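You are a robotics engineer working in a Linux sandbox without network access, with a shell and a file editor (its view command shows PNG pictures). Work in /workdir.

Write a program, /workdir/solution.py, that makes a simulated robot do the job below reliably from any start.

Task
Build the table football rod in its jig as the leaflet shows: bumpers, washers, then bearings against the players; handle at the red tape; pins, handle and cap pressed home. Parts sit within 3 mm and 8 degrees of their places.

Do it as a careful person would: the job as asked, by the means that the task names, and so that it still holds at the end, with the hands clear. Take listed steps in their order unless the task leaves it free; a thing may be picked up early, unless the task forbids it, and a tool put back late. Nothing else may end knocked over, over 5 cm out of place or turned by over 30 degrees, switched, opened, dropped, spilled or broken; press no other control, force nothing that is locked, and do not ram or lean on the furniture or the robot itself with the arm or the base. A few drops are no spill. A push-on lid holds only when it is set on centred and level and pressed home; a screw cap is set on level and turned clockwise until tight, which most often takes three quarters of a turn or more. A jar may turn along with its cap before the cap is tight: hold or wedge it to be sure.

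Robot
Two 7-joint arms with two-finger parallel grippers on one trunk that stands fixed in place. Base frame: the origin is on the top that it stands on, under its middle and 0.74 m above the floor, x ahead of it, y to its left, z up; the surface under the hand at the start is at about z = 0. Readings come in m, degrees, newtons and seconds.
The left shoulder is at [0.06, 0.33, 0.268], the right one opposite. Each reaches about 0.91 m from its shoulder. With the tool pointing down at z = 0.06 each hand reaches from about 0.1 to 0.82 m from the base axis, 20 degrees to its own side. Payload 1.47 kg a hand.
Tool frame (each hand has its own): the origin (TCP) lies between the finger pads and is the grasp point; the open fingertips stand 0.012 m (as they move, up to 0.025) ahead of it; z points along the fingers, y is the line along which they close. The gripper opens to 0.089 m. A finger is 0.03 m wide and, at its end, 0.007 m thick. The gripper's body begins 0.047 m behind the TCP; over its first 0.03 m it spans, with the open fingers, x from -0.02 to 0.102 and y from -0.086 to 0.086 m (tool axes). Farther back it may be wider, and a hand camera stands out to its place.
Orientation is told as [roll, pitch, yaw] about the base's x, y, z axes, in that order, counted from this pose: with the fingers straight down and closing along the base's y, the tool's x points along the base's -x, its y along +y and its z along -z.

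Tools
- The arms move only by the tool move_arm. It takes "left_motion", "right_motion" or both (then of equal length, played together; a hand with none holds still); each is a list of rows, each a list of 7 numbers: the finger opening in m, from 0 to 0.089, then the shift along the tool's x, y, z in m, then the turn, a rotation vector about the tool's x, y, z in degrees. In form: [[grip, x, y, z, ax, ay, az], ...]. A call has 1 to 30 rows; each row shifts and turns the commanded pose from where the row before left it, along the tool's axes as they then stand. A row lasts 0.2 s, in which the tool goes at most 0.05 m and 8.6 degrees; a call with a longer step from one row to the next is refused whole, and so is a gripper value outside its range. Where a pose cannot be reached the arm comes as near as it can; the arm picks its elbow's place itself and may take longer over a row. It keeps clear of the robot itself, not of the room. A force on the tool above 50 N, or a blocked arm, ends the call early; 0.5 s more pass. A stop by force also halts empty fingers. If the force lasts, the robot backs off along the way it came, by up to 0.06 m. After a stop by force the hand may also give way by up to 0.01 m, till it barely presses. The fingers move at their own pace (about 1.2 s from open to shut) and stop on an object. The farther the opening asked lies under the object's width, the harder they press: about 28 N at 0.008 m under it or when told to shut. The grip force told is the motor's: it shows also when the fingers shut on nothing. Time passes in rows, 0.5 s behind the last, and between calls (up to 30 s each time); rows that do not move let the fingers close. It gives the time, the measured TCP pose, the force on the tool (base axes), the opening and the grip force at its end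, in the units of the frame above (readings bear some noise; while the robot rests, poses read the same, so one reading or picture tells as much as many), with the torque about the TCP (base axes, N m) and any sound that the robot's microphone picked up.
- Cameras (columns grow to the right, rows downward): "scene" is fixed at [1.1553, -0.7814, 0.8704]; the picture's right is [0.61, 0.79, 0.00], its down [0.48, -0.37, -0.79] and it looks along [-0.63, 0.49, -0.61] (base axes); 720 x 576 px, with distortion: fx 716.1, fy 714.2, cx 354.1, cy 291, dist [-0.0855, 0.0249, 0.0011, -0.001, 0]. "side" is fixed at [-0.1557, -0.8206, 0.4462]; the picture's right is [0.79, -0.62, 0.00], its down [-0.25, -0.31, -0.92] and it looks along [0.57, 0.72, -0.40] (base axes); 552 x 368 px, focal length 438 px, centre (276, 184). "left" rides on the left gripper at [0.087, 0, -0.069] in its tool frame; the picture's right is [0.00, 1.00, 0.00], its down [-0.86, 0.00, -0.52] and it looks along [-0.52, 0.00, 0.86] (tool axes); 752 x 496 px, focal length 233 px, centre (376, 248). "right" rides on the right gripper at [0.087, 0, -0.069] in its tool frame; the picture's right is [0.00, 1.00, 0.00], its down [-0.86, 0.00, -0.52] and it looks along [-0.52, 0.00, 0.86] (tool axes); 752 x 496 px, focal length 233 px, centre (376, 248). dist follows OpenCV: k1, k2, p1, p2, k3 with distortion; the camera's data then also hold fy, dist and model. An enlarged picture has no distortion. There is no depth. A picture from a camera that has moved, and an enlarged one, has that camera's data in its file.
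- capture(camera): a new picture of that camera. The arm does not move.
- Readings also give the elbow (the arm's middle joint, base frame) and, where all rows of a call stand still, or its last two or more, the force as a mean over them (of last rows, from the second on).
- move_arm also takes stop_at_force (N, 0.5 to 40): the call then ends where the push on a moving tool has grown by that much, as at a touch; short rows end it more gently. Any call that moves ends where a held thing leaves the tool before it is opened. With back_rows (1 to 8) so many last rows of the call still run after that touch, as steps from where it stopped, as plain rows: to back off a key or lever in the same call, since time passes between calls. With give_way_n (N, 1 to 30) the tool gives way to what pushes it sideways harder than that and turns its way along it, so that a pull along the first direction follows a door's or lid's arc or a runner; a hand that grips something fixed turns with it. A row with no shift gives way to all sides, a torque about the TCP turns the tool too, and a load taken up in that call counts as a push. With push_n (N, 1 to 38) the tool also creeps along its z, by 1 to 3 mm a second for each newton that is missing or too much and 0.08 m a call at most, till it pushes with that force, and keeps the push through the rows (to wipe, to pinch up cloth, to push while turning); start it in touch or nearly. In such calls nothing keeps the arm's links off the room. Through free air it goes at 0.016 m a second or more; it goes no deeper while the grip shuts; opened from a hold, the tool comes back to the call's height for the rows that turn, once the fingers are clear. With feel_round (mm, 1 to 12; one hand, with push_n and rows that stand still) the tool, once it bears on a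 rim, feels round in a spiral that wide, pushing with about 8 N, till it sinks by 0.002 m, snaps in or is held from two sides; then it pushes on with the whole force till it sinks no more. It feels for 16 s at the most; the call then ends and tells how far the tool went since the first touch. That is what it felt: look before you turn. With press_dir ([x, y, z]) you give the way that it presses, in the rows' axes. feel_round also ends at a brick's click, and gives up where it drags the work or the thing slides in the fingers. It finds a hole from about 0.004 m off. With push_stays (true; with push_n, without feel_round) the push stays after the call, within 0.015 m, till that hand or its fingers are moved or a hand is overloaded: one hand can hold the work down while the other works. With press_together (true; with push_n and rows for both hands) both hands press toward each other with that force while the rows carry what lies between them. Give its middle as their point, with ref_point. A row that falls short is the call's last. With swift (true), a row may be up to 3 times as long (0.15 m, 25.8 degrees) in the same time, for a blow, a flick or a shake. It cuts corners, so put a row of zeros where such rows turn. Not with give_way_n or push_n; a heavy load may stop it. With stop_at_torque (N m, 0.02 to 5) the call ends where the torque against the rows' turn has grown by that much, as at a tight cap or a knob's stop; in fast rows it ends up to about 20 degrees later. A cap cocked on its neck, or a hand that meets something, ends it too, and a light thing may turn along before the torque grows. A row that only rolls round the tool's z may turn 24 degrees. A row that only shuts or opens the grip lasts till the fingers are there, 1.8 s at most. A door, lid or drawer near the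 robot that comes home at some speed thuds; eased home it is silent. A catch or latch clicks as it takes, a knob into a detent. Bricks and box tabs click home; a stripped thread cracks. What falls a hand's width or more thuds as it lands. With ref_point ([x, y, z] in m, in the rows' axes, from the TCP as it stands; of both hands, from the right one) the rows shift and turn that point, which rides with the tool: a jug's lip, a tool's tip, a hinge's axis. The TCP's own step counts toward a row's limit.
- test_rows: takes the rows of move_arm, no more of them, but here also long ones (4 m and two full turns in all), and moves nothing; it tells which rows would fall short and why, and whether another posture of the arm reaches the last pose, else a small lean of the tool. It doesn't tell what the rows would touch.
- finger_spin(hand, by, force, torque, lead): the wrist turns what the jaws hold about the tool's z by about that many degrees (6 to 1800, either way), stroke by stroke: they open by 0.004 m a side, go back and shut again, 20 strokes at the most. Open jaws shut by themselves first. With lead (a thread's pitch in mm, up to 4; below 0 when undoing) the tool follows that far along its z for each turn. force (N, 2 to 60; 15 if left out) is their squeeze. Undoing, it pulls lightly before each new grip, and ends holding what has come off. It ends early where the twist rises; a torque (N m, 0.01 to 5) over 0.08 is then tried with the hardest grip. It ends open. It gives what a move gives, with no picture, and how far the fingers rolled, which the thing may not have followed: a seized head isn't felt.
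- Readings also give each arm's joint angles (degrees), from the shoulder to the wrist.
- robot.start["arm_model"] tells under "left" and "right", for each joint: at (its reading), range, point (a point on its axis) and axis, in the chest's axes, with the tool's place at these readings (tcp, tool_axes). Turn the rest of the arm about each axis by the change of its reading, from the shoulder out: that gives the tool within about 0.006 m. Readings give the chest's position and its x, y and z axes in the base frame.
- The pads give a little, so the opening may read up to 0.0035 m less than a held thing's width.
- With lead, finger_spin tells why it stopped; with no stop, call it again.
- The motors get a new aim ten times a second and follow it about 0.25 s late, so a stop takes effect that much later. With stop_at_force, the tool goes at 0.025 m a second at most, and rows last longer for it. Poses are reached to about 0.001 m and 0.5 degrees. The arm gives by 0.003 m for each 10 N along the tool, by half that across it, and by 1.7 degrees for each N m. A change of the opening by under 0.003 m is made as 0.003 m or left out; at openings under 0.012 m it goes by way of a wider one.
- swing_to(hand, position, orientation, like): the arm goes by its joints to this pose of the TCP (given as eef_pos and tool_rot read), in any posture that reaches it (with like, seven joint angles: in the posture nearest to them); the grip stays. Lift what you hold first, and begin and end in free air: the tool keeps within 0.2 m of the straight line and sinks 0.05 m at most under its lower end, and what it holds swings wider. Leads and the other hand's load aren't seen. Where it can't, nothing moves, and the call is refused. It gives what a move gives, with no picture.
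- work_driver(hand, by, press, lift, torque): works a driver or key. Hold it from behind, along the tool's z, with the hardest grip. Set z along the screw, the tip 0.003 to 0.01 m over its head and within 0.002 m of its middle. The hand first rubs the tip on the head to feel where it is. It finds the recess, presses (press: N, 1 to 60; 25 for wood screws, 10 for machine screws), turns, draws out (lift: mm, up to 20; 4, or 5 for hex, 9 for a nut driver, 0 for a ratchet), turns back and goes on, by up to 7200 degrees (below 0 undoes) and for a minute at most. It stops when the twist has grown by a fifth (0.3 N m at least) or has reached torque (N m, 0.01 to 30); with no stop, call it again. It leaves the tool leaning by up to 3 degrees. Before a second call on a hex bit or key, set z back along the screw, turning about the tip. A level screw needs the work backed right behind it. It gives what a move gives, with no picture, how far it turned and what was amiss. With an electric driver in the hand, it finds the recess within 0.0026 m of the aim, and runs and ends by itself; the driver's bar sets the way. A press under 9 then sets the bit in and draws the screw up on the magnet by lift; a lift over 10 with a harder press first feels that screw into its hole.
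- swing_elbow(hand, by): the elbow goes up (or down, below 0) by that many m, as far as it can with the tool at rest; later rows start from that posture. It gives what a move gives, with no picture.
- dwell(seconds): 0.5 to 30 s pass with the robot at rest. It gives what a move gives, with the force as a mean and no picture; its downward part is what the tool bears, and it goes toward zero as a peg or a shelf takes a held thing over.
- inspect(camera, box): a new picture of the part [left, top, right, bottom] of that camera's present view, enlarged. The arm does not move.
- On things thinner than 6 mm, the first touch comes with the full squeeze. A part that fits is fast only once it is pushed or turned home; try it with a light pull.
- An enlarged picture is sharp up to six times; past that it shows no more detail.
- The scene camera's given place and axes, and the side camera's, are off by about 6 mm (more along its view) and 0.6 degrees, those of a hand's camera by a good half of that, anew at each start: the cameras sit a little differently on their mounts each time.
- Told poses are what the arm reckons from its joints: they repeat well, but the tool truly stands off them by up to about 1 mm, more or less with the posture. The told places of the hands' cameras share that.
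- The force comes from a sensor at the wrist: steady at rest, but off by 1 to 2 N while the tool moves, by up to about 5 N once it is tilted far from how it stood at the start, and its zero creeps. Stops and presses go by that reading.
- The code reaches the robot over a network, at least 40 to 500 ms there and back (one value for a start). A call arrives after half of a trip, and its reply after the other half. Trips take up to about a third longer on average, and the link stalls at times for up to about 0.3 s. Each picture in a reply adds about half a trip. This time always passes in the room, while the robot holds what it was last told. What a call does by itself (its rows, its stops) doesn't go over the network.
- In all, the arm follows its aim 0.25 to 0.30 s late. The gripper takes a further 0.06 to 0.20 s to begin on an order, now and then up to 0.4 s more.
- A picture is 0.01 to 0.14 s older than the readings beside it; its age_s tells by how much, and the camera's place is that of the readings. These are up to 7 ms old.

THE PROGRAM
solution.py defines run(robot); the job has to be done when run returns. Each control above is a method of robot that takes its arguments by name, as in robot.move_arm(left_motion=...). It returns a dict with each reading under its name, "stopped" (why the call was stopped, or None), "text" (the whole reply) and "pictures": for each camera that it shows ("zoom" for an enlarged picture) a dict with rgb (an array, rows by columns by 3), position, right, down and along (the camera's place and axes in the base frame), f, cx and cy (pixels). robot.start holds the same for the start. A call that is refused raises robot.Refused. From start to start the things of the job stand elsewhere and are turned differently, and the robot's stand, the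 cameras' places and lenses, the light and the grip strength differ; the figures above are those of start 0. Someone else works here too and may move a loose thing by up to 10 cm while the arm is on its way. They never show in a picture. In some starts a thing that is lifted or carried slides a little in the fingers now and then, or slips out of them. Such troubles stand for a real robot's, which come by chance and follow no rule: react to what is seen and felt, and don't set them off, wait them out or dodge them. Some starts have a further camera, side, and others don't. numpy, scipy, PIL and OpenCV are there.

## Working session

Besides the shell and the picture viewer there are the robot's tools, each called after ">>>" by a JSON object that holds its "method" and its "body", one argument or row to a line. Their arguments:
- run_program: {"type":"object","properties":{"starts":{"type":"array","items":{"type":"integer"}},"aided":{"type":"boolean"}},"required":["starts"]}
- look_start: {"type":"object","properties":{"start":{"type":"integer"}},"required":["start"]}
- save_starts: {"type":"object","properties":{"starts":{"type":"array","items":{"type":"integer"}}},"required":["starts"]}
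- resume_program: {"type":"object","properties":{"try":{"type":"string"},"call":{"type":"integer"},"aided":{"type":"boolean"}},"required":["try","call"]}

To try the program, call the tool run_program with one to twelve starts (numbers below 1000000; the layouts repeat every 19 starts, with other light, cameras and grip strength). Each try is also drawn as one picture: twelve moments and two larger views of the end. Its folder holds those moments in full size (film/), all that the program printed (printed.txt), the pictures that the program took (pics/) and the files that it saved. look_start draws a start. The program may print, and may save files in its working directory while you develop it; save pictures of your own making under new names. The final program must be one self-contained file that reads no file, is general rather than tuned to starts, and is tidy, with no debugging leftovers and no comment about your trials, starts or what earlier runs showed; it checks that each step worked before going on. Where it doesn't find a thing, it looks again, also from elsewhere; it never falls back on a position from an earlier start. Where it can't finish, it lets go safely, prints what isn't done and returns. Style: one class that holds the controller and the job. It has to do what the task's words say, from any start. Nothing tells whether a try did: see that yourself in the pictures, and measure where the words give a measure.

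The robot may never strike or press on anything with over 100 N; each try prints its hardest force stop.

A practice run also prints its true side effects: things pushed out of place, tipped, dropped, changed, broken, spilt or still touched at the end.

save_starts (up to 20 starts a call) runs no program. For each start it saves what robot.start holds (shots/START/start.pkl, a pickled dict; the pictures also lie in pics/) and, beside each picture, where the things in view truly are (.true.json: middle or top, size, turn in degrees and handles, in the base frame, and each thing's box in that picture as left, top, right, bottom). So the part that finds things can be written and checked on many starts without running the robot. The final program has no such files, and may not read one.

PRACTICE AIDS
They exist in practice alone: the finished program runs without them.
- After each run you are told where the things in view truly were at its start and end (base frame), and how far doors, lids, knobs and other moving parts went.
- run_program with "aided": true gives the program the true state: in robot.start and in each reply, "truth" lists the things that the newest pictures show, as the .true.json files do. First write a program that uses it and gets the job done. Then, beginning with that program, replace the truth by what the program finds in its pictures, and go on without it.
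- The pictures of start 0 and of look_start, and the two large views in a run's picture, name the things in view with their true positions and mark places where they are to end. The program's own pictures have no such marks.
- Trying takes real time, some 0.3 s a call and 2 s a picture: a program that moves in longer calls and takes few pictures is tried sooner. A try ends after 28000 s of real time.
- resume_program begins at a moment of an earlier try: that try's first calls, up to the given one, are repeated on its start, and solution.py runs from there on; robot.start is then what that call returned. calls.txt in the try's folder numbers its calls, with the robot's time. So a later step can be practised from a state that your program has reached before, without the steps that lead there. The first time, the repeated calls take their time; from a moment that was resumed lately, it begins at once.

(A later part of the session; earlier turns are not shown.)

```bash
cd /workdir && cat src/b_sight.py src/d_vision.py
```

```text
def tone(rgb):
    """Brightness and two hues on a log scale, on which light and colour cast only add a constant."""
    mix = np.array([[0.2, 1.0, 0.0], [0.2, -1.0, 1.0], [0.2, 0.0, -1.0]], np.float32)
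    return np.log(np.asarray(rgb, np.float32) + 10.0) @ mix


TONES = {name: tone(rgb) for name, rgb in COLOURS.items()}
MAIN_COLOURS = ["table", "wood", "yellow", "white", "black", "blue", "grey", "red"]
CELL = 0.002


def likeness(seen, expected):
    """1 where a contrast is the expected one, 0 where there is none, below 0 where it is opposite."""
    return 2.0 * (seen * expected).sum(-1) / ((seen ** 2).sum(-1) + (expected ** 2).sum(-1) + 1e-6)


def sample(image, pixels):
    flat = pixels.reshape(pixels.shape[0], -1, 2).astype(np.float32)
    values = cv2.remap(image, flat[..., 0], flat[..., 1], cv2.INTER_LINEAR, borderMode=cv2.BORDER_REPLICATE)
    return values.reshape(*pixels.shape[:-1], -1)


def depth_of(view, points):
    return (points - spot(view.pose)) @ axis(view.pose, 2)


def in_view(view, points, margin=2.0):
    pixels = project(view, points)
    return ((pixels > margin) & (pixels < view.size - margin)).all(-1) & (depth_of(view, points) > 0.02)


def first_hits(view, pixels, solids):
    """Which of the solids, pairs of a pose and a piece, each line of sight meets first; -1 for none."""
    rays, eye = sight(view, pixels), spot(view.pose)
    rays /= np.linalg.norm(rays, axis=1, keepdims=True)
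    nearest, owner = np.full(len(rays), np.inf), np.full(len(rays), -1)
    for index, (pose, part) in enumerate(solids):
        middle = placed(pose, (part.low + part.high) / 2) - eye
        close = np.flatnonzero(middle @ middle - (rays @ middle) ** 2 < ((part.high - part.low) ** 2).sum() / 4)
        if len(close):
            normals = part.planes[:, :3] @ pose[:3, :3].T
            slopes = rays[close] @ normals.T + 1e-12
            ways = (normals @ (spot(pose) - eye) - part.planes[:, 3]) / slopes
            enter = np.where(slopes < 0, ways, 0.0).max(1)
            hit = (enter < np.where(slopes > 0, ways, np.inf).min(1)) & (enter < nearest[close])
            nearest[close[hit]], owner[close[hit]] = enter[hit], index
    return owner


def outline(view, kind, pose, scenery=()):
    """The edges that a thing shows in a view: points in its frame, outward normals in the picture,
    pixels to the metre, and the contrasts across them for each ground that may lie behind."""
    pieces = DRAWINGS[kind]
    spacing = np.clip(np.linalg.norm(pieces[0].high - pieces[0].low) / 40, 0.0008, 0.005)
    points, normals, owners = [np.zeros((0, 3))], [np.zeros((0, 2))], [np.zeros(0, int)]
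    for index, part in enumerate(pieces):
        corners = placed(pose, part.corners)
        if depth_of(view, corners).min() < 0.02:
            continue
        pixels = project(view, corners)
        ring = cv2.convexHull(pixels.astype(np.float32), returnPoints=False)[:, 0]
        after = np.roll(ring, -1)
        sides = pixels[after] - pixels[ring]
        lengths = np.linalg.norm(sides, axis=1) + 1e-9
        ends = np.cumsum(lengths)
        count = max(12, int(ends[-1] * depth_of(view, corners).mean() / view.f / spacing))
        along = (np.arange(count) + 0.5) * ends[-1] / count
        side = np.searchsorted(ends, along)
        share = ((ends[side] - along) / lengths[side])[:, None]
        points.append(part.corners[ring[side]] * share + part.corners[after[side]] * (1 - share))
        normals.append(sides[side][:, ::-1] * [1, -1] / lengths[side, None])
        owners.append(np.full(count, index))
    points, normals, owners = map(np.concatenate, (points, normals, owners))
    shown = in_view(view, placed(pose, points))
    points, normals, owners = points[shown], normals[shown], owners[shown]
    pixels = project(view, placed(pose, points))
    scale = view.f / depth_of(view, placed(pose, points))
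    solids = [(pose, part) for part in pieces] + list(scenery) + view.hidden
    step = normals * scale[:, None] * 0.0004
    inner, outer = first_hits(view, np.concatenate([pixels - step, pixels + step]), solids).reshape(2, -1)
    tones = np.array([TONES[part.colour] for _, part in solids] + [TONES["table"]])
    ground = np.where((outer < 0)[:, None], TONES["wood"], tones[outer])
    contrasts = tones[owners][:, None] - np.stack([tones[outer], ground], 1)
    kept = (inner == owners) & (outer < len(solids) - len(view.hidden)) & (np.linalg.norm(contrasts[:, 0], axis=1) > 0.2)
    return SimpleNamespace(points=points[kept], normals=normals[kept], scale=scale[kept], contrasts=contrasts[kept],
                           share=kept.sum() / max(1, kept.sum() + (~shown).sum()))


def agreement(image, edges, pixels, across):
    """How well the picture shows the edges' contrasts at pixels, given as edges by trials by 2."""
    step = (edges.normals * np.maximum(1.2, across * edges.scale)[:, None])[:, None]
    seen = sample(image, pixels - step) - sample(image, pixels + step)
    return likeness(seen[:, :, None], edges.contrasts[:, None]).max(2)


def search(view, kind, poses, reach, scenery=(), plane=(X, Y)):
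    """The best match among poses that are each shifted within a plane by up to a reach, and its score."""
    step = max(0.0015, reach / 8)
    line = np.arange(-reach, reach + 1e-6, step)
    shifts = np.stack(np.meshgrid(line, line), -1).reshape(-1, 2)
    best = poses[0], -1.0
    for pose in poses:
        edges = outline(view, kind, pose, scenery)
        if len(edges.points) >= 10:
            points = placed(pose, edges.points)
            pixels = project(view, points)
            slopes = np.stack([project(view, points + way * 0.001) - pixels for way in plane], 1) / 0.001
            scores = agreement(view.tones, edges, pixels[:, None] + shifts @ slopes, step).mean(0)
            scores *= min(1.0, edges.share + 0.3)
            if scores.max() > best[1]:
                best = shifted(pose, shifts[scores.argmax()] @ np.array(plane)), float(scores.max())
    return best


def trace(view, edges, pose, reach):
    """Where the picture shows each edge, within a reach of its place, and how surely."""
    offsets = np.linspace(-reach, reach, 25)
    pixels = project(view, placed(pose, edges.points))[:, None] + (
        edges.normals * edges.scale[:, None])[:, None] * offsets[:, None]
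    step = (edges.normals * np.maximum(0.8, 0.00025 * edges.scale)[:, None])[:, None]
    slope = np.linalg.norm(sample(view.smooth, pixels - step) - sample(view.smooth, pixels + step), axis=2)
    sure = np.maximum(agreement(view.tones, edges, pixels, 0.0008), 0.0)
    merit = np.sqrt(slope) * sure ** 2 * np.exp(-0.3 * (offsets / reach) ** 2)
    near = np.abs(offsets - offsets[merit.argmax(1)][:, None]) <= np.maximum(0.0005, 1.5 / edges.scale)[:, None]
    weights = near * slope ** 4 + 1e-9
    weights /= weights.sum(1, keepdims=True)
    return (pixels * weights[..., None]).sum(1), (sure * weights).sum(1)


def fit(views, kind, pose, spread, scenery=(), axes=np.eye(3), reach=0.003):
    """Fits a thing's pose to its edges in some views; returns the pose and a mark from 0 to 1.

    The spread tells how far it may be off along and about the axes, in mm and degrees."""
    sigma = np.array(spread, float) * ([MM] * 3 + [np.pi / 180] * 3)
    pivot = frame(spot(pose), axes)
    values = np.zeros(6)

    def moved(values):
        return pivot @ twist(values * sigma) @ inverse(pivot) @ pose

    def misses(trial, found):
        return np.concatenate([((project(view, placed(trial, edges.points)) - pixels) * edges.normals).sum(1)
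                               / edges.scale for view, edges, pixels, _ in found])

    for width in np.geomspace(reach, 0.0012, 3 if reach < 0.005 else 5):
        found = [(view, outline(view, kind, moved(values), scenery)) for view in views]
        found = [(view, edges, *trace(view, edges, moved(values), width)) for view, edges in found if len(edges.points)]
        if sum(len(edges.points) for _, edges, _, _ in found) < 10:
            return pose, 0.0
        sure = np.concatenate([row[3] for row in found])
        for _ in range(4):
            miss = misses(moved(values), found)
            slopes = np.column_stack([(misses(moved(values + 0.01 * step), found) - miss) / 0.01 if free else 0 * miss
                                      for step, free in zip(np.eye(6), sigma)])
            weights = sure ** 2 / (1.0 + (miss / (width / 3)) ** 2) * 12.0 / len(miss) / 0.0003 ** 2
            values -= np.linalg.solve(slopes.T * weights @ slopes + np.eye(6), slopes.T @ (weights * miss) + values)
    loose = 0.0005 + 0.5 / np.concatenate([edges.scale for _, edges, _, _ in found])
    return moved(values), float(np.mean(sure / (1.0 + (misses(moved(values), found) / loose) ** 4)))


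def level_grid(height):
    """Points of a level plane over all that the arms reach."""
    grid = np.stack(np.meshgrid(np.arange(0.0, 0.72, CELL), np.arange(-0.72, 0.72, CELL), indexing="ij"), -1)
    return np.dstack([grid, np.full(grid.shape[:2], height)])


def colour_names(view):
    """Which of the main colours each pixel of a wide view has, judged beside the table's."""
    points = level_grid(0.0)[30:250:3, 90:-90:3].reshape(-1, 3)
    shown = np.append(project(view, points[in_view(view, points)]), [view.centre], 0)
    seen = sample(view.smooth, shown[None])[0]
    darker = seen[np.argsort(seen.sum(1))[len(seen) // 10:len(seen) * 6 // 10 + 1]]
    gain = np.median(darker, 0) * 1.06 / COLOURS["table"]
    palette = tone(np.minimum(gain * [COLOURS[name] for name in MAIN_COLOURS], 255.0))
    return np.argmin([((view.tones - entry) ** 2).sum(2) for entry in palette], 0)


def mosaic(views, colours, height):
    """How surely each point of a level plane shows one of some colours."""
    grid = level_grid(height)
    total, weights = np.zeros(grid.shape[:2]), np.full(grid.shape[:2], 0.002)
    for view in views:
        if view.names is None:
            view.names = colour_names(view)
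        rays = grid - spot(view.pose)
        weight = in_view(view, grid) * (rays[..., 2] ** 2 / (rays ** 2).sum(-1)) ** 2
        total += weight * sample(np.float32(np.isin(MAIN_COLOURS, colours))[view.names], project(view, grid))[..., 0]
        weights += weight
    return total / weights


def table_top(views):
    """Which points of the level grid lie over the table."""
    shown = cv2.morphologyEx(np.uint8(mosaic(views, ["table"], 0.0) > 0.5), cv2.MORPH_OPEN, np.ones((9, 9)))
    _, labels, stats, _ = cv2.connectedComponentsWithStats(shown)
    large = np.flatnonzero(stats[:, cv2.CC_STAT_AREA] * CELL ** 2 > 0.02)[1:]
    return cv2.fillConvexPoly(np.zeros_like(shown), cv2.convexHull(cv2.findNonZero(np.uint8(np.isin(labels, large)))), 1) > 0


def patches(views, colours, size, height, area):
    """Places on a level plane that show a patch of these colours and this size, the clearest first."""
    inner = np.round(np.array(size[::-1]) / CELL / 2).astype(int) * 2 + 1
    outer = inner + 2 * max(3, inner.min() // 4)
    shown = mosaic(views, colours, height) * area
    middle = cv2.blur(shown, inner.tolist())
    border = (cv2.blur(shown, outer.tolist()) * outer.prod() - middle * inner.prod()) / (outer.prod() - inner.prod())
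    score = cv2.GaussianBlur(middle - border * (1.0 if min(size) < 0.04 else 0.5), (0, 0), 0.7)
    peaks = (score >= cv2.dilate(score, np.ones(np.maximum(inner[::-1], 7)))) & (score > 0.05)
    return level_grid(height)[peaks][np.argsort(-score[peaks])]


def finger_pieces(opening):
    """The fingers as they hide things from the hand's own camera."""
    half, tip = opening / 2 / MM, tip_reach(opening) / MM
    return [block("black", x, (sign * near, sign * far), z) for sign in (-1, 1) for x, near, far, z in (
        (15.5, half - 0.3, half + 7.5, (tip - 40, tip + 0.5)), (10, half, half + 14.5, (tip - 44, tip - 7)),
        (17, half + 1, half + 30, (tip - 70, tip - 34)))]


def make_view(picture, pose, hidden, hand=None):
    smooth = cv2.GaussianBlur(picture["rgb"], (0, 0), 0.9).astype(np.float32)
    return SimpleNamespace(smooth=smooth, tones=tone(smooth), f=picture["f"], pose=pose, hidden=hidden,
                           hand=hand, names=None,
                           centre=np.array([picture["cx"], picture["cy"]]) - 0.5,
                           size=np.array(smooth.shape[1::-1], float))


    def survey(self, stands=STANDS):
        """Pictures of the whole work top, taken by both hands from high up."""
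        views = []
        for ahead, aside, pitch in stands:
            for hand in sorted(HANDS, key=lambda hand: SIDE[hand] * spot(self.pose(hand))[1]):
                self.travel(hand, frame([ahead, SIDE[hand] * aside, 0.30], attitude(180.0, pitch)))
            views += [self.enlarge(hand, [left, 0, left + 440, 290]) for hand in HANDS for left in (0, 312)]
        return views

    def screw_views(self, hand):
        """Pictures of the jig's screws from all round."""
        jig, views = self.all_of("jig")[0], []
        self.park(OTHER[hand])
        for along, yaw, slant, distance in ((0, 180, 0, 0.22), (1, 90, 25, 0.2), (-1, 90, -10, 0.2),
                                            (0, 180, 30, 0.27), (-1, 270, 25, 0.2), (1, 270, -10, 0.2)):
            point = placed(jig.pose, SCREWS.mean(0) + Y * along * SCREWS[:, 1].max())
            self.travel(hand, self.viewpoint(hand, point, distance, yaw, slant))
            views.append(self.snap(hand, point, 0.15 if along else 0.22))
        return views

    def calibrate(self, views):
        """Finds the jig's place, how each camera sits on its hand and how far each arm is off."""
        jig, seen = self.all_of("jig")[0], []
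        for view in views:
            for screw in SCREWS:
                pose = jig.pose @ frame(screw)
                if in_view(view, spot(pose), 25.0):
                    pose = search(view, "screw", [pose], 0.012)[0]
                    pose, mark = fit([view], "screw", pose, (3, 3, 0, 0, 0, 0), reach=0.002)
                    if mark > FAIR:
                        seen.append((view, screw, project(view, spot(pose))))
        if min(sum(view.hand == hand for view, _, _ in seen) for hand in HANDS) < 6:
            raise Trouble("the jig's screws were not seen")
        sigma = np.array([0.02, 0.02, 0, 0, 0, 0.03] + ([0.0035] * 3 + [0.007] * 3 + [0.0006, 0.0006, 0.001]) * 2)

        def unpack(values):
            jig_error, *errors = np.split(values * sigma, [6, 15])
            return (jig.pose @ twist(jig_error), {hand: twist(error[:6]) for hand, error in zip(HANDS, errors)},
                    {hand: error[6:] for hand, error in zip(HANDS, errors)})

        def misses(values):
            pose, mount_error, bias = unpack(values)
            rows = [values]
            for view, screw, pixel in seen:
                local = placed(inverse(view.pose @ mount_error[view.hand]), placed(pose, screw) + bias[view.hand])
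                rows.append((local[:2] - (pixel - view.centre) * local[2] / view.f) / 0.0003)
            return np.concatenate(rows)

        values = least_squares(misses, np.zeros(len(sigma)), loss="soft_l1", f_scale=2.0).x
        values = least_squares(misses, values, loss="cauchy", f_scale=2.5).x
        jig.pose, self.mount_error, self.bias = unpack(values)
        self.aim = {hand: shifted(self.aim[hand], -self.bias[hand]) for hand in HANDS}

    # ------------------------------------------------------------------ finding things

    def all_of(self, kind):
        return [thing for thing in self.things if thing.kind == kind]

    def scenery(self, point, reach, skip=()):
        """The known pieces round a point."""
        return [(pose, part) for pose, part in self.pieces(skip) if np.linalg.norm(gap_to(pose, part, point)) < reach]

    def ground(self, point):
        """The height of the board or of the table under a point."""
        boards = [(thing.pose, DRAWINGS[thing.kind][0]) for thing in self.all_of("jig") + self.all_of("tray")]
        return max([0.0] + [part.high[2] for pose, part in boards if not gap_to(pose, part, point)[:2].any()])

    def taken(self, point, kind, skip):
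        """Whether a patch at this point belongs to a thing that is known already."""
        skip = list(skip) + ([] if kind in FIXTURES else self.all_of("jig") + self.all_of("tray"))
        skip += self.all_of("rod") if kind == "rest" else []
        return any(np.linalg.norm(gap_to(pose, part, [*point[:2], placed(pose, (part.low + part.high) / 2)[2]])) < 0.002
                   for pose, part in self.walls + self.pieces(skip))

    def has_room(self, kind, pose, skip):
        """Whether a part could lie so without being inside another thing."""
        skip = list(skip) + (self.all_of("tray") if kind in IN_TRAY else [])
        corners = np.concatenate([part.corners for part in DRAWINGS[kind]])
        return self.clearance(placed(pose, corners)[None], 0.0, skip)[0] > -0.0025

    def match(self, views, kind, place, skip=()):
        """Fits a thing to the patch at a place. Returns its pose and a mark."""
        span, step, reach = SWEEPS.get(kind, (180.0, 12.0, 0.0075))
        corners = np.concatenate([part.corners for part in DRAWINGS[kind]])
        lying = shifted(LIES[kind], -placed(LIES[kind], np.array(KIT[kind].patch) * MM) * [1, 1, 0])
        foot = frame([*place[:2], 0.0 if kind in FIXTURES else self.ground(place)])
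        scenery = self.scenery(spot(foot @ lying), np.linalg.norm(corners, axis=1).max() + 0.05, skip)

        def merit(view):
            steepness = unit(spot(view.pose) - place)[2]
            return in_view(view, place, 15.0) * (0.1 + in_view(view, placed(foot @ lying, corners)).mean()) * steepness

        stands = {}
        for view in sorted(filter(merit, views), key=merit, reverse=True):
            stands.setdefault(tuple(spot(view.pose).round(2)), view)
        views = list(stands.values())[:3]
        views = [view for view in views if merit(view) > 0.6 * merit(views[0])]
        best = foot @ lying, 0.0
        for view in views[:2]:
            pose = search(view, kind, turned_about(foot @ lying, place, np.arange(-span, span, step)), reach, scenery)[0]
            about = placed(pose, np.array(KIT[kind].patch) * MM)
            turns = turned_about(pose, about, np.array([0.0, -0.4, 0.4]) * step)
            pose = search(view, kind, turns, max(0.0045, reach / 5), scenery)[0]
            spread = (reach / 2 / MM, reach / 2 / MM, 0, 0, 0, step / 2)
            result = fit([view] if kind == "jig" else views, kind, pose, spread, scenery, reach=max(0.003, reach / 4))
            best = max(best, result, key=lambda result: result[1])
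            if not FAIR / 3 < best[1] < KIT[kind].sure:
                break
        return best

    def detect(self, views, kind, count, skip=()):
        """The poses of up to so many things of a kind that the views show, besides the known ones."""
        entry = KIT[kind]
        height = placed(LIES[kind], np.array(entry.patch) * MM)[2] + (0.006 if kind in IN_TRAY else 0.0)
        places = [placed(tray.pose, [x * MM, y * MM, height]) for tray in self.all_of("tray")
                  for nest, x, y, _, _ in NESTS if nest == kind]
        places += list(patches(views, entry.colours, np.array(entry.size) * MM, height, self.table))
        peaks = (place for place in places if not self.taken(place, kind, skip))
        found = []
        for _, place in zip(range(4 + 6 * count), peaks):
            pose, mark = self.match(views, kind, place, skip)
            if mark > entry.sure / 2 and (kind in FIXTURES or self.has_room(kind, pose, skip)):
                found = sorted(found + [(mark, pose)], key=lambda result: -result[0])
                found = [(mark, pose) for index, (mark, pose) in enumerate(found) if not any(
                    np.linalg.norm(spot(pose) - spot(other)) < max(entry.size) * MM for _, other in found[:index])]
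            if sum(mark > entry.sure for mark, _ in found) >= count:
                break
        return [pose for _, pose in found[:count]]

    def note(self, views, kinds):
        """Adds the things of these kinds that the views show and that are not known yet."""
        for kind in kinds:
            known = len(self.all_of(kind))
            if known < KIT[kind].count:
                for number, pose in enumerate(self.detect(views, kind, KIT[kind].count - known), known + 1):
                    self.things.append(SimpleNamespace(name=f"{kind} {number}", kind=kind, pose=pose, fitted=False))

    def sweep(self):
        """Closer pictures of the whole work top, piece by piece."""
        views = []
        for index, aside in enumerate(np.arange(-0.45, 0.46, 0.18)):
            for ahead in (0.16, 0.36, 0.52)[::1 if index % 2 else -1]:
                point = np.array([ahead, aside, 0.0])
                hand = self.visit(point, 0.26)
                if hand:
                    views.append(self.snap(hand, point, 0.3))
        return views

    def take_stock(self):
        """Finds the jig, calibrates the cameras on it, and finds everything else."""
        views = self.survey()
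        self.table = table_top(views)
        self.note(views, ["jig"])
        if not self.things:
            views += self.survey(OTHER_STANDS)
            self.note(views, ["jig"])
        if not self.things:
            raise Trouble("the jig was not found")
        self.calibrate([view for hand in HANDS for view in self.screw_views(hand)])
        for view in views:
            view.pose = shifted(view.pose @ self.mount_error[view.hand], -self.bias[view.hand])
        self.note(views, KIT)
        for look in (lambda: self.survey(OTHER_STANDS), self.sweep):
            if self.missing():
                self.note(look(), KIT)
        if self.missing():
            raise Trouble("not found: " + ", ".join(self.missing()))

    def missing(self):
        return [kind for kind in KIT if kind not in ("pin block", "rest", "dish") and len(self.all_of(kind)) < KIT[kind].count]

    def find_again(self, thing):
        """Looks all over for a thing that is not where it was."""
        for look in (self.survey, lambda: self.survey(OTHER_STANDS), self.sweep):
            for pose in self.detect(look(), thing.kind, 1, [thing]):
                self.update(thing, pose)
                return
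        raise Trouble(f"the {thing.kind} was not found again")

    def update(self, thing, pose):
        """A cap or handle looks alike from both ends, so it is taken to point about as before."""
        if thing.kind in IN_TRAY and axis(pose, 0) @ axis(thing.pose, 0) < 0:
            pose = turned_about(pose, spot(pose), 180.0)
        thing.pose = pose

    # ------------------------------------------------------------------ close looks

    def measure(self, view, thing, spread, turns=(0.0,), reach=0.009):
        """Corrects a thing's pose by a close view. Returns False if it is not about where it should be."""
        middle, radius = extent(thing.kind)
        middle = placed(thing.pose, middle)
        scenery = self.scenery(middle, radius + 0.04, [thing])
        scenery += [(self.held_pose(hand), part) for hand in HANDS if self.held[hand]
                    for part in DRAWINGS[self.held[hand][0].kind]]
        axes = level_axes(thing.pose)
        plane = axes[:, 0], axes[:, 1] * (spread[1] >= spread[0] / 2)
        pose = search(view, thing.kind, turned_about(thing.pose, middle, np.array(turns)), reach, scenery, plane)[0]
        pose, mark = fit([view], thing.kind, pose, spread, scenery, axes, 0.002)
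        if mark > 0.6 * KIT[thing.kind].sure:
            thing.pose = pose
        return mark > 0.6 * KIT[thing.kind].sure

    def look_at(self, hand, thing, spread, turns=(0.0,), reach=0.009):
        middle, radius = extent(thing.kind)
        return self.measure(self.snap(hand, placed(thing.pose, middle), 2 * radius + 0.035), thing, spread, turns, reach)

    def look_in_hand(self, hand, toward=None):
        """Measures how the held thing sits in the fingers. Returns the view, which may take in a point too."""
        thing, tool, pose = self.held[hand][0], self.pose(hand), self.held_pose(hand)
        middle, radius = extent(thing.kind)
        middle = placed(pose, middle)
        toward = middle if toward is None else toward
        view = self.snap(hand, (middle + toward) / 2, 2 * radius + 0.025 + np.linalg.norm(toward - middle) / 2)
        scenery = self.scenery(middle, radius + 0.1)
        pinch = placed(tool, Z * (tip_reach(self.width(hand)) - 0.005))
        firm = fit([view], thing.kind, pose, (0.7, 0.3, 0.7, 0.3, 1.5, 0.7), scenery, tool[:3, :3], 0.002)
        trials = turned_about(pose, pinch, np.array([0.0, -7.0, 7.0, -14.0, 14.0, -24.0, 24.0]), axis(tool, 1))
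        slid = search(view, thing.kind, trials, 0.009, scenery, (Z, np.zeros(3)))[0]
        slid = fit([view], thing.kind, slid, (2, 0.3, 3, 0.3, 6, 1), scenery, tool[:3, :3], 0.003)
        self.held[hand] = thing, inverse(slid[0] if slid[1] > firm[1] + 0.08 else firm[0]) @ tool
        return view
```

```bash
cd /workdir && cat src/c_motion.py
```

```text
class Lost(Exception):
    """A thing has left the fingers. Its argument is that thing."""


class RodBuilder:
    """Drives the robot and does the job. Lengths are in m, angles in degrees, forces in N."""

    def __init__(self, robot):
        self.robot = robot
        self.state = robot.start
        self.arms = robot.start["arm_model"]
        self.chest = np.array(robot.start["chest position"])
        self.bias = {hand: np.zeros(3) for hand in HANDS}
        self.aim = {hand: self.pose(hand) for hand in HANDS}
        self.opening = {hand: min(MAX_OPENING, self.width(hand)) for hand in HANDS}
        self.shoulder = {hand: self.chest + self.arms[hand]["point"][0] for hand in HANDS}
        self.mount, self.lens = {}, {}
        for hand in HANDS:
            picture = robot.start["pictures"][hand]
            tool = frame(spot(self.pose(hand)), np.array(self.arms[hand]["tool_axes"]).T)
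            self.mount[hand] = inverse(tool) @ told_pose(picture)
            self.lens[hand] = picture["f"], np.array([picture["cx"], picture["cy"]]), picture["rgb"].shape[1::-1]
        self.mount_error = {hand: np.eye(4) for hand in HANDS}
        self.things = []
        self.table = None
        self.held = {hand: None for hand in HANDS}
        self.walls = [(frame(self.chest * [1, 1, 0]), block("grey", 45, 45, (0, 600)))]
        self.walls += [(frame(self.shoulder[hand] * [1, 1, 0], turn(Z, yaw)), block("white", half, half, (0, top)))
                       for hand in HANDS for yaw in (0.0, 30.0, 60.0) for half, top in ((45, 330), (52, 12))]

    # ------------------------------------------------------------------ readings

    def pose(self, hand):
        roll, pitch, yaw = self.state[hand + "_tool_rot"]
        return frame(self.state[hand + "_eef_pos"] - self.bias[hand], attitude(yaw, pitch, roll))

    def joints(self, hand):
        return np.array(self.state[hand + "_joint angles"], float)

    def width(self, hand):
        return self.state[hand + "_grip_width"]

    def force(self, hand):
        return np.array(self.state[hand + "_contact_force"])

    def held_pose(self, hand):
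        return self.pose(hand) @ inverse(self.held[hand][1])

    def mind_hold(self):
        """Fingers that reach the opening asked for hold nothing."""
        for hand in HANDS:
            if self.held[hand] and self.width(hand) < self.opening[hand] + 0.0007:
                thing = self.held[hand][0]
                thing.pose, self.held[hand] = self.held_pose(hand), None
                raise Lost(thing)

    # ------------------------------------------------------------------ kinematics and clearance

    def chain(self, hand, angles):
        """The tool's poses, and each joint's point and axis, for rows of joint angles."""
        arm = self.arms[hand]
        pose = frame(np.tile(self.chest, (len(angles), 1)))
        points, spins = [], []
        for point, spin, change in zip(arm["point"], arm["axis"], (angles - arm["at"]).T):
            points.append(placed(pose, [point])[:, 0])
            spins.append(pose[:, :3, :3] @ unit(spin))
            swing = turn(spin, change)
            pose = pose @ frame(point - swing @ point, swing)
        tool = Rotation.from_matrix(np.array(arm["tool_axes"]).T).as_matrix()
        return pose @ frame(arm["tcp"], tool), np.stack(points, 1), np.stack(spins, 1)

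    def postures(self, hand, poses, seeds=None):
        """Joint angles with the elbow up for tool poses, and the degrees left to the nearest stop."""
        if seeds is None:
            seeds = np.tile([0.0, 0.0, 0.0, 125.0, 0.0, 55.0, 0.0], (len(poses), 1))
            wrist = spot(poses) - 0.2 * axis(poses, 2) - self.shoulder[hand]
            seeds[:, 0] = heading(wrist) * self.arms[hand]["axis"][0][2]
            tool, _, spins = self.chain(hand, seeds)
            across = np.einsum("ni,ni->n", np.cross(axis(tool, 1), axis(poses, 1)), spins[:, 6])
            seeds[:, 6] = np.degrees(np.arctan2(across, np.einsum("ni,ni->n", axis(tool, 1), axis(poses, 1))))
        angles = np.array(seeds, float)
        low, high = np.array(self.arms[hand]["range"]).T
        for _ in range(30):
            tool, points, spins = self.chain(hand, angles)
            tilt = Rotation.from_matrix(poses[:, :3, :3] @ tool[:, :3, :3].swapaxes(1, 2)).as_rotvec()
            error = np.hstack([spot(poses) - spot(tool), 0.3 * tilt])
            lever = np.concatenate([np.cross(spins, spot(tool)[:, None] - points), 0.3 * spins], 2)
            solver = lever @ np.linalg.inv(lever.swapaxes(1, 2) @ lever + 1e-4 * np.eye(6))
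            wish = np.radians(angles) * [0, 0, -0.5, 0, 0, 0, 0]
            rest = error - np.einsum("nji,nj->ni", lever, wish)
            step = wish + np.einsum("nji,ni->nj", solver, rest)
            angles += np.degrees(step / np.maximum(1.0, np.abs(step).max(1, keepdims=True) / 0.4))
            angles[:, 6] = wrap(angles[:, 6])
            angles[:, :6] = np.clip(angles[:, :6], low[:6], high[:6])
        spare = np.minimum(angles - low, high - angles)
        spare[:, 3] = np.minimum(spare[:, 3], angles[:, 3] - 25.0)
        return angles, np.where(np.linalg.norm(error, axis=1) < 0.002, spare.min(1), -90.0)

    def pieces(self, skip=()):
        """The pieces of all known things that no hand holds, each with its thing's pose."""
        skip = [thing.name for thing in skip] + [held[0].name for held in self.held.values() if held]
        return [(thing.pose, part) for thing in self.things if thing.name not in skip for part in DRAWINGS[thing.kind]]

    def clearance(self, clouds, room, skip=(), enough=0.03):
        """How much more than its room each cloud of points keeps from the things in the room."""
        least = np.full(len(clouds), enough)
        reach = enough + np.max(room)
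        low, high = clouds.min(1) - reach, clouds.max(1) + reach
        for pose, part in self.walls + self.pieces(skip):
            middle, half = placed(pose, (part.low + part.high) / 2), (part.high - part.low) / 2
            extent = np.abs(pose[:3, :3]) @ half
            near = ((middle + extent > low) & (middle - extent < high)).all(1)
            if part.solid and near.any():
                local = (clouds[near] - spot(pose)) @ pose[:3, :3]
                outside = np.maximum(part.low - local, local - part.high)
                distance = np.sqrt((np.maximum(outside, 0.0) ** 2).sum(2)) + np.minimum(outside.max(2), 0.0)
                if len(part.planes) == 5:
                    distance = np.maximum(distance, (local @ part.planes[:, :3].T + part.planes[:, 3]).max(2))
                least[near] = np.minimum(least[near], (distance - room).min(1))
        return least

    def arm_clearance(self, hand, angles, opening, skip=(), load=()):
        """The same for the forearm, the hand and points that the hand carries, table included."""
        tool, points, spins = self.chain(hand, angles)
        local, room = hand_cloud(opening)
        local = np.concatenate([local, np.reshape(load, (-1, 3))])
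        room = np.concatenate([room, np.zeros(len(load))])
        elbow, wrist, flange = points[:, 3], points[:, 5], spot(tool) - 0.24 * axis(tool, 2)
        links = [elbow + (wrist - elbow) * share for share in np.linspace(0.3, 1.0, 7)]
        links += [flange, flange + 0.05 * axis(tool, 2), flange + 0.09 * axis(tool, 2)]
        clouds = np.concatenate([placed(tool, local), np.stack(links, 1)], 1)
        room = np.concatenate([room, np.full(len(links), 0.058)])
        over_table = (clouds[:, :, 2] - room)[:, room > 0].min(1)
        return np.minimum(self.clearance(clouds, room, skip), over_table)

    def rate(self, hand, poses, opening, skip=(), ample=0.006):
        """Marks tool poses from 1 (roomy and well in reach) down to below 0 (not possible)."""
        angles, spare = self.postures(hand, poses)
        marks = np.minimum((spare - 4.0) / 14.0, 1.0)
        able = marks > 0
        if able.any():
            free = np.minimum(self.arm_clearance(hand, angles[able], opening, skip) / ample, 1.0)
            marks[able] = np.minimum(marks[able], free) * 0.8 + 0.1 * (marks[able] + free) * (free > 0)
        return marks

    # ------------------------------------------------------------------ moves

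    def rows(self, hand, poses, step=0.04, least=1):
        """Rows that lead from the present aim through the poses, each along a straight line."""
        here, rows = self.aim[hand], []
        for goal in poses:
            change = inverse(here) @ goal
            spin = Rotation.from_matrix(change[:3, :3]).as_rotvec(degrees=True)
            count = int(np.ceil(max(least, np.linalg.norm(spot(change)) / step, np.linalg.norm(spin) / 8.0)))
            for share in np.arange(count) / count:
                shift = Rotation.from_rotvec(-spin * share, degrees=True).apply(spot(change)) / count
                rows.append([self.opening[hand], *map(float, shift), *map(float, spin / count)])
            here = goal
        return rows

    def still(self, hand, count=1):
        return [[self.opening[hand]] + [0.0] * 6] * count

    def play(self, motions, **options):
        """Plays the rows of one or both hands. Returns False if they did not run to their end."""
        length = max(len(rows) for rows in motions.values())
        motions = {hand: rows + self.still(hand, length - len(rows)) for hand, rows in motions.items()}
        for start in range(0, length, 30):
            part = {hand: rows[start:start + 30] for hand, rows in motions.items()}
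            self.state = self.robot.move_arm(**{hand + "_motion": rows for hand, rows in part.items()}, **options)
            cut = bool(self.state["stopped"]) or "out of reach" in self.state["text"]
            for hand, rows in part.items():
                before = after = self.aim[hand]
                for row in rows:
                    after = after @ twist([*row[1:4], *np.radians(row[4:])])
                way = spot(after) - spot(before)
                if cut and "on the row's line" in self.state["text"] and np.linalg.norm(way) > 1e-6:
                    after = shifted(before, unit(way) * ((spot(self.pose(hand)) - spot(before)) @ unit(way)))
                elif cut or "push_n" in options or "give_way_n" in options:
                    after = self.pose(hand)
                self.aim[hand] = after
            self.mind_hold()
            if cut:
                return False
        return True

    def move(self, hand, pose, step=0.04, rest=0, **options):
        return self.play({hand: self.rows(hand, [pose], step) + self.still(hand, rest)}, **options)

    def shift(self, hand, offset, **options):
        return self.move(hand, shifted(self.aim[hand], offset), **options)

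    def settle(self, hand, pose, within=0.0005):
        """Moves to a pose and takes out what the joints' friction leaves of the way."""
        self.move(hand, pose, step=0.02, rest=1)
        for _ in range(6):
            error = spot(pose) - spot(self.pose(hand))
            if np.linalg.norm(error) < within or np.linalg.norm(error) > 0.004:
                break
            self.shift(hand, error * 0.5)

    def set_grip(self, hand, opening):
        self.opening[hand] = float(np.clip(opening, 0.0, MAX_OPENING))
        self.play({hand: self.still(hand)})

    def swing(self, hand, pose, angles):
        roll, pitch, yaw = Rotation.from_matrix(pose[:3, :3] @ np.diag([-1.0, 1.0, -1.0])).as_euler("xyz", degrees=True)
        try:
            self.state = self.robot.swing_to(hand=hand, position=(spot(pose) + self.bias[hand]).tolist(),
                                             orientation=[roll, pitch, yaw], like=angles.tolist())
        except self.robot.Refused:
            return self.move(hand, pose)
        self.aim[hand] = self.pose(hand) if self.state["stopped"] else pose
        self.mind_hold()
        return not self.state["stopped"]

    def route(self, hand, goal):
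        """Postures that lead to a goal posture with the arm and its load clear of the room."""
        ends = np.array([self.joints(hand), goal])
        poses = self.chain(hand, ends)[0]
        load = ()
        if self.held[hand]:
            thing, grasp = self.held[hand]
            load = placed(inverse(grasp), np.concatenate([lattice(part.low, part.high, 0.03)
                                                          for part in DRAWINGS[thing.kind] if part.solid]))
        wanted = min(0.02, self.arm_clearance(hand, ends, self.opening[hand], load=load).min() - 0.002)
        best = -np.inf, None
        for rise, hub in ((0, 0), (0, 0.12), (0.04, 0), (0.04, 0.16), (0.1, 0), (0.08, 0.22), (0.15, 0.3)):
            stops = list(ends)
            if rise:
                raised, spare = self.postures(hand, shifted(poses, Z * rise), ends)
                stops[1:1] = list(raised[spare > 0])
            if hub:
                middle = ends.mean(0)[None]
                pose = self.chain(hand, middle)[0]
                outward = (spot(pose)[0] - self.shoulder[hand]) * [1, 1, 0]
                pose[0, :3, 3] += unit(outward) * (np.clip(np.linalg.norm(outward), 0.27, 0.42) - np.linalg.norm(outward))
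                pose[0, 2, 3] = max(hub, spot(poses)[:, 2].mean())
                middle, spare = self.postures(hand, pose, middle)
                stops[len(stops) // 2:len(stops) // 2] = list(middle[spare > 0])
            way = np.concatenate([np.linspace(a, b, 3 + int(np.abs(b - a).max() / 4)) for a, b in zip(stops, stops[1:])])
            free = self.arm_clearance(hand, way, self.opening[hand], load=load).min()
            if free > best[0]:
                best = free, stops
            if free >= wanted:
                break
        return best[1]

    def travel(self, hand, pose):
        """Goes through free air to a pose, by the joints, in hops that stay near a checked path."""
        stops = self.route(hand, self.postures(hand, pose[None])[0][0])
        hops = []
        for first, last in zip(stops, stops[1:]):
            count = int(np.ceil(np.max(np.abs(last - first) / [50, 50, 50, 60, 90, 90, 170])))
            hops += list(np.linspace(first, last, max(count, 1) + 1)[1:])
        for angles, via in zip(hops, [*self.chain(hand, np.array(hops))[0][:-1], pose]):
            if not self.swing(hand, via, angles):
                return False
        return True

    def park(self, hand):
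        pose = frame(self.shoulder[hand] * [1, 1, 0] + [0.12, SIDE[hand] * 0.27, 0.27], attitude(180 + SIDE[hand] * 60))
        if np.linalg.norm(spot(self.pose(hand)) - spot(pose)) > 0.02:
            self.travel(hand, pose)

    # ------------------------------------------------------------------ cameras

    def camera(self, hand, pose=None):
        """The whole view that the hand's camera has with the tool at a pose, without a picture."""
        f, centre, size = self.lens[hand]
        pose = self.pose(hand) if pose is None else pose
        return SimpleNamespace(f=f, centre=centre - 0.5, size=np.array(size, float),
                               pose=pose @ self.mount[hand] @ self.mount_error[hand])

    def enlarge(self, hand, box):
        picture = self.robot.inspect(camera=hand, box=[int(round(edge)) for edge in box])["pictures"]["zoom"]
        pose = shifted(told_pose(picture) @ self.mount_error[hand], -self.bias[hand])
        return make_view(picture, pose, [(self.pose(hand), part) for part in finger_pieces(self.width(hand))], hand)

    def snap(self, hand, point, span):
        """An enlarged picture of a region, span wide, round a point."""
        camera = self.camera(hand)
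        depth = max((point - spot(camera.pose)) @ axis(camera.pose, 2), 0.03)
        half = np.minimum(max(40.0, camera.f * span / depth / 2), camera.size / 2)
        middle = np.clip(project(camera, point), half, camera.size - half)
        return self.enlarge(hand, [*(middle - half), *(middle + half)])

    def viewpoint(self, hand, point, distance, yaw, slant=0.0):
        """Tool poses whose camera sees a point from this far, slant degrees off the plumb line."""
        axes = attitude(yaw, 12.0 - slant)
        line = axes @ turn(Y, -12.0) @ Z
        return frame(point - line * distance - axes @ spot(self.mount[hand]), axes)

    def visit(self, point, distance, yaws=range(0, 360, 30), slants=(0.0, 15.0, 30.0)):
        """Brings the camera of the hand that suits best over a point. Returns that hand."""
        options = []
        for hand in HANDS:
            poses = np.array([self.viewpoint(hand, point, distance, yaw, slant) for slant in slants for yaw in yaws])
            effort = np.abs(self.postures(hand, poses)[0] - self.joints(hand)).max(1)
            marks = self.rate(hand, poses, self.opening[hand], ample=0.02) - effort / 1000
            marks -= np.repeat(np.arange(len(slants)), len(yaws)) * 0.1
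            options.append((marks.max(), hand, poses[marks.argmax()]))
        mark, hand, pose = max(options, key=lambda option: option[0])
        if mark < -0.4:
            return None
        self.park(OTHER[hand])
        self.travel(hand, pose)
        return hand
```

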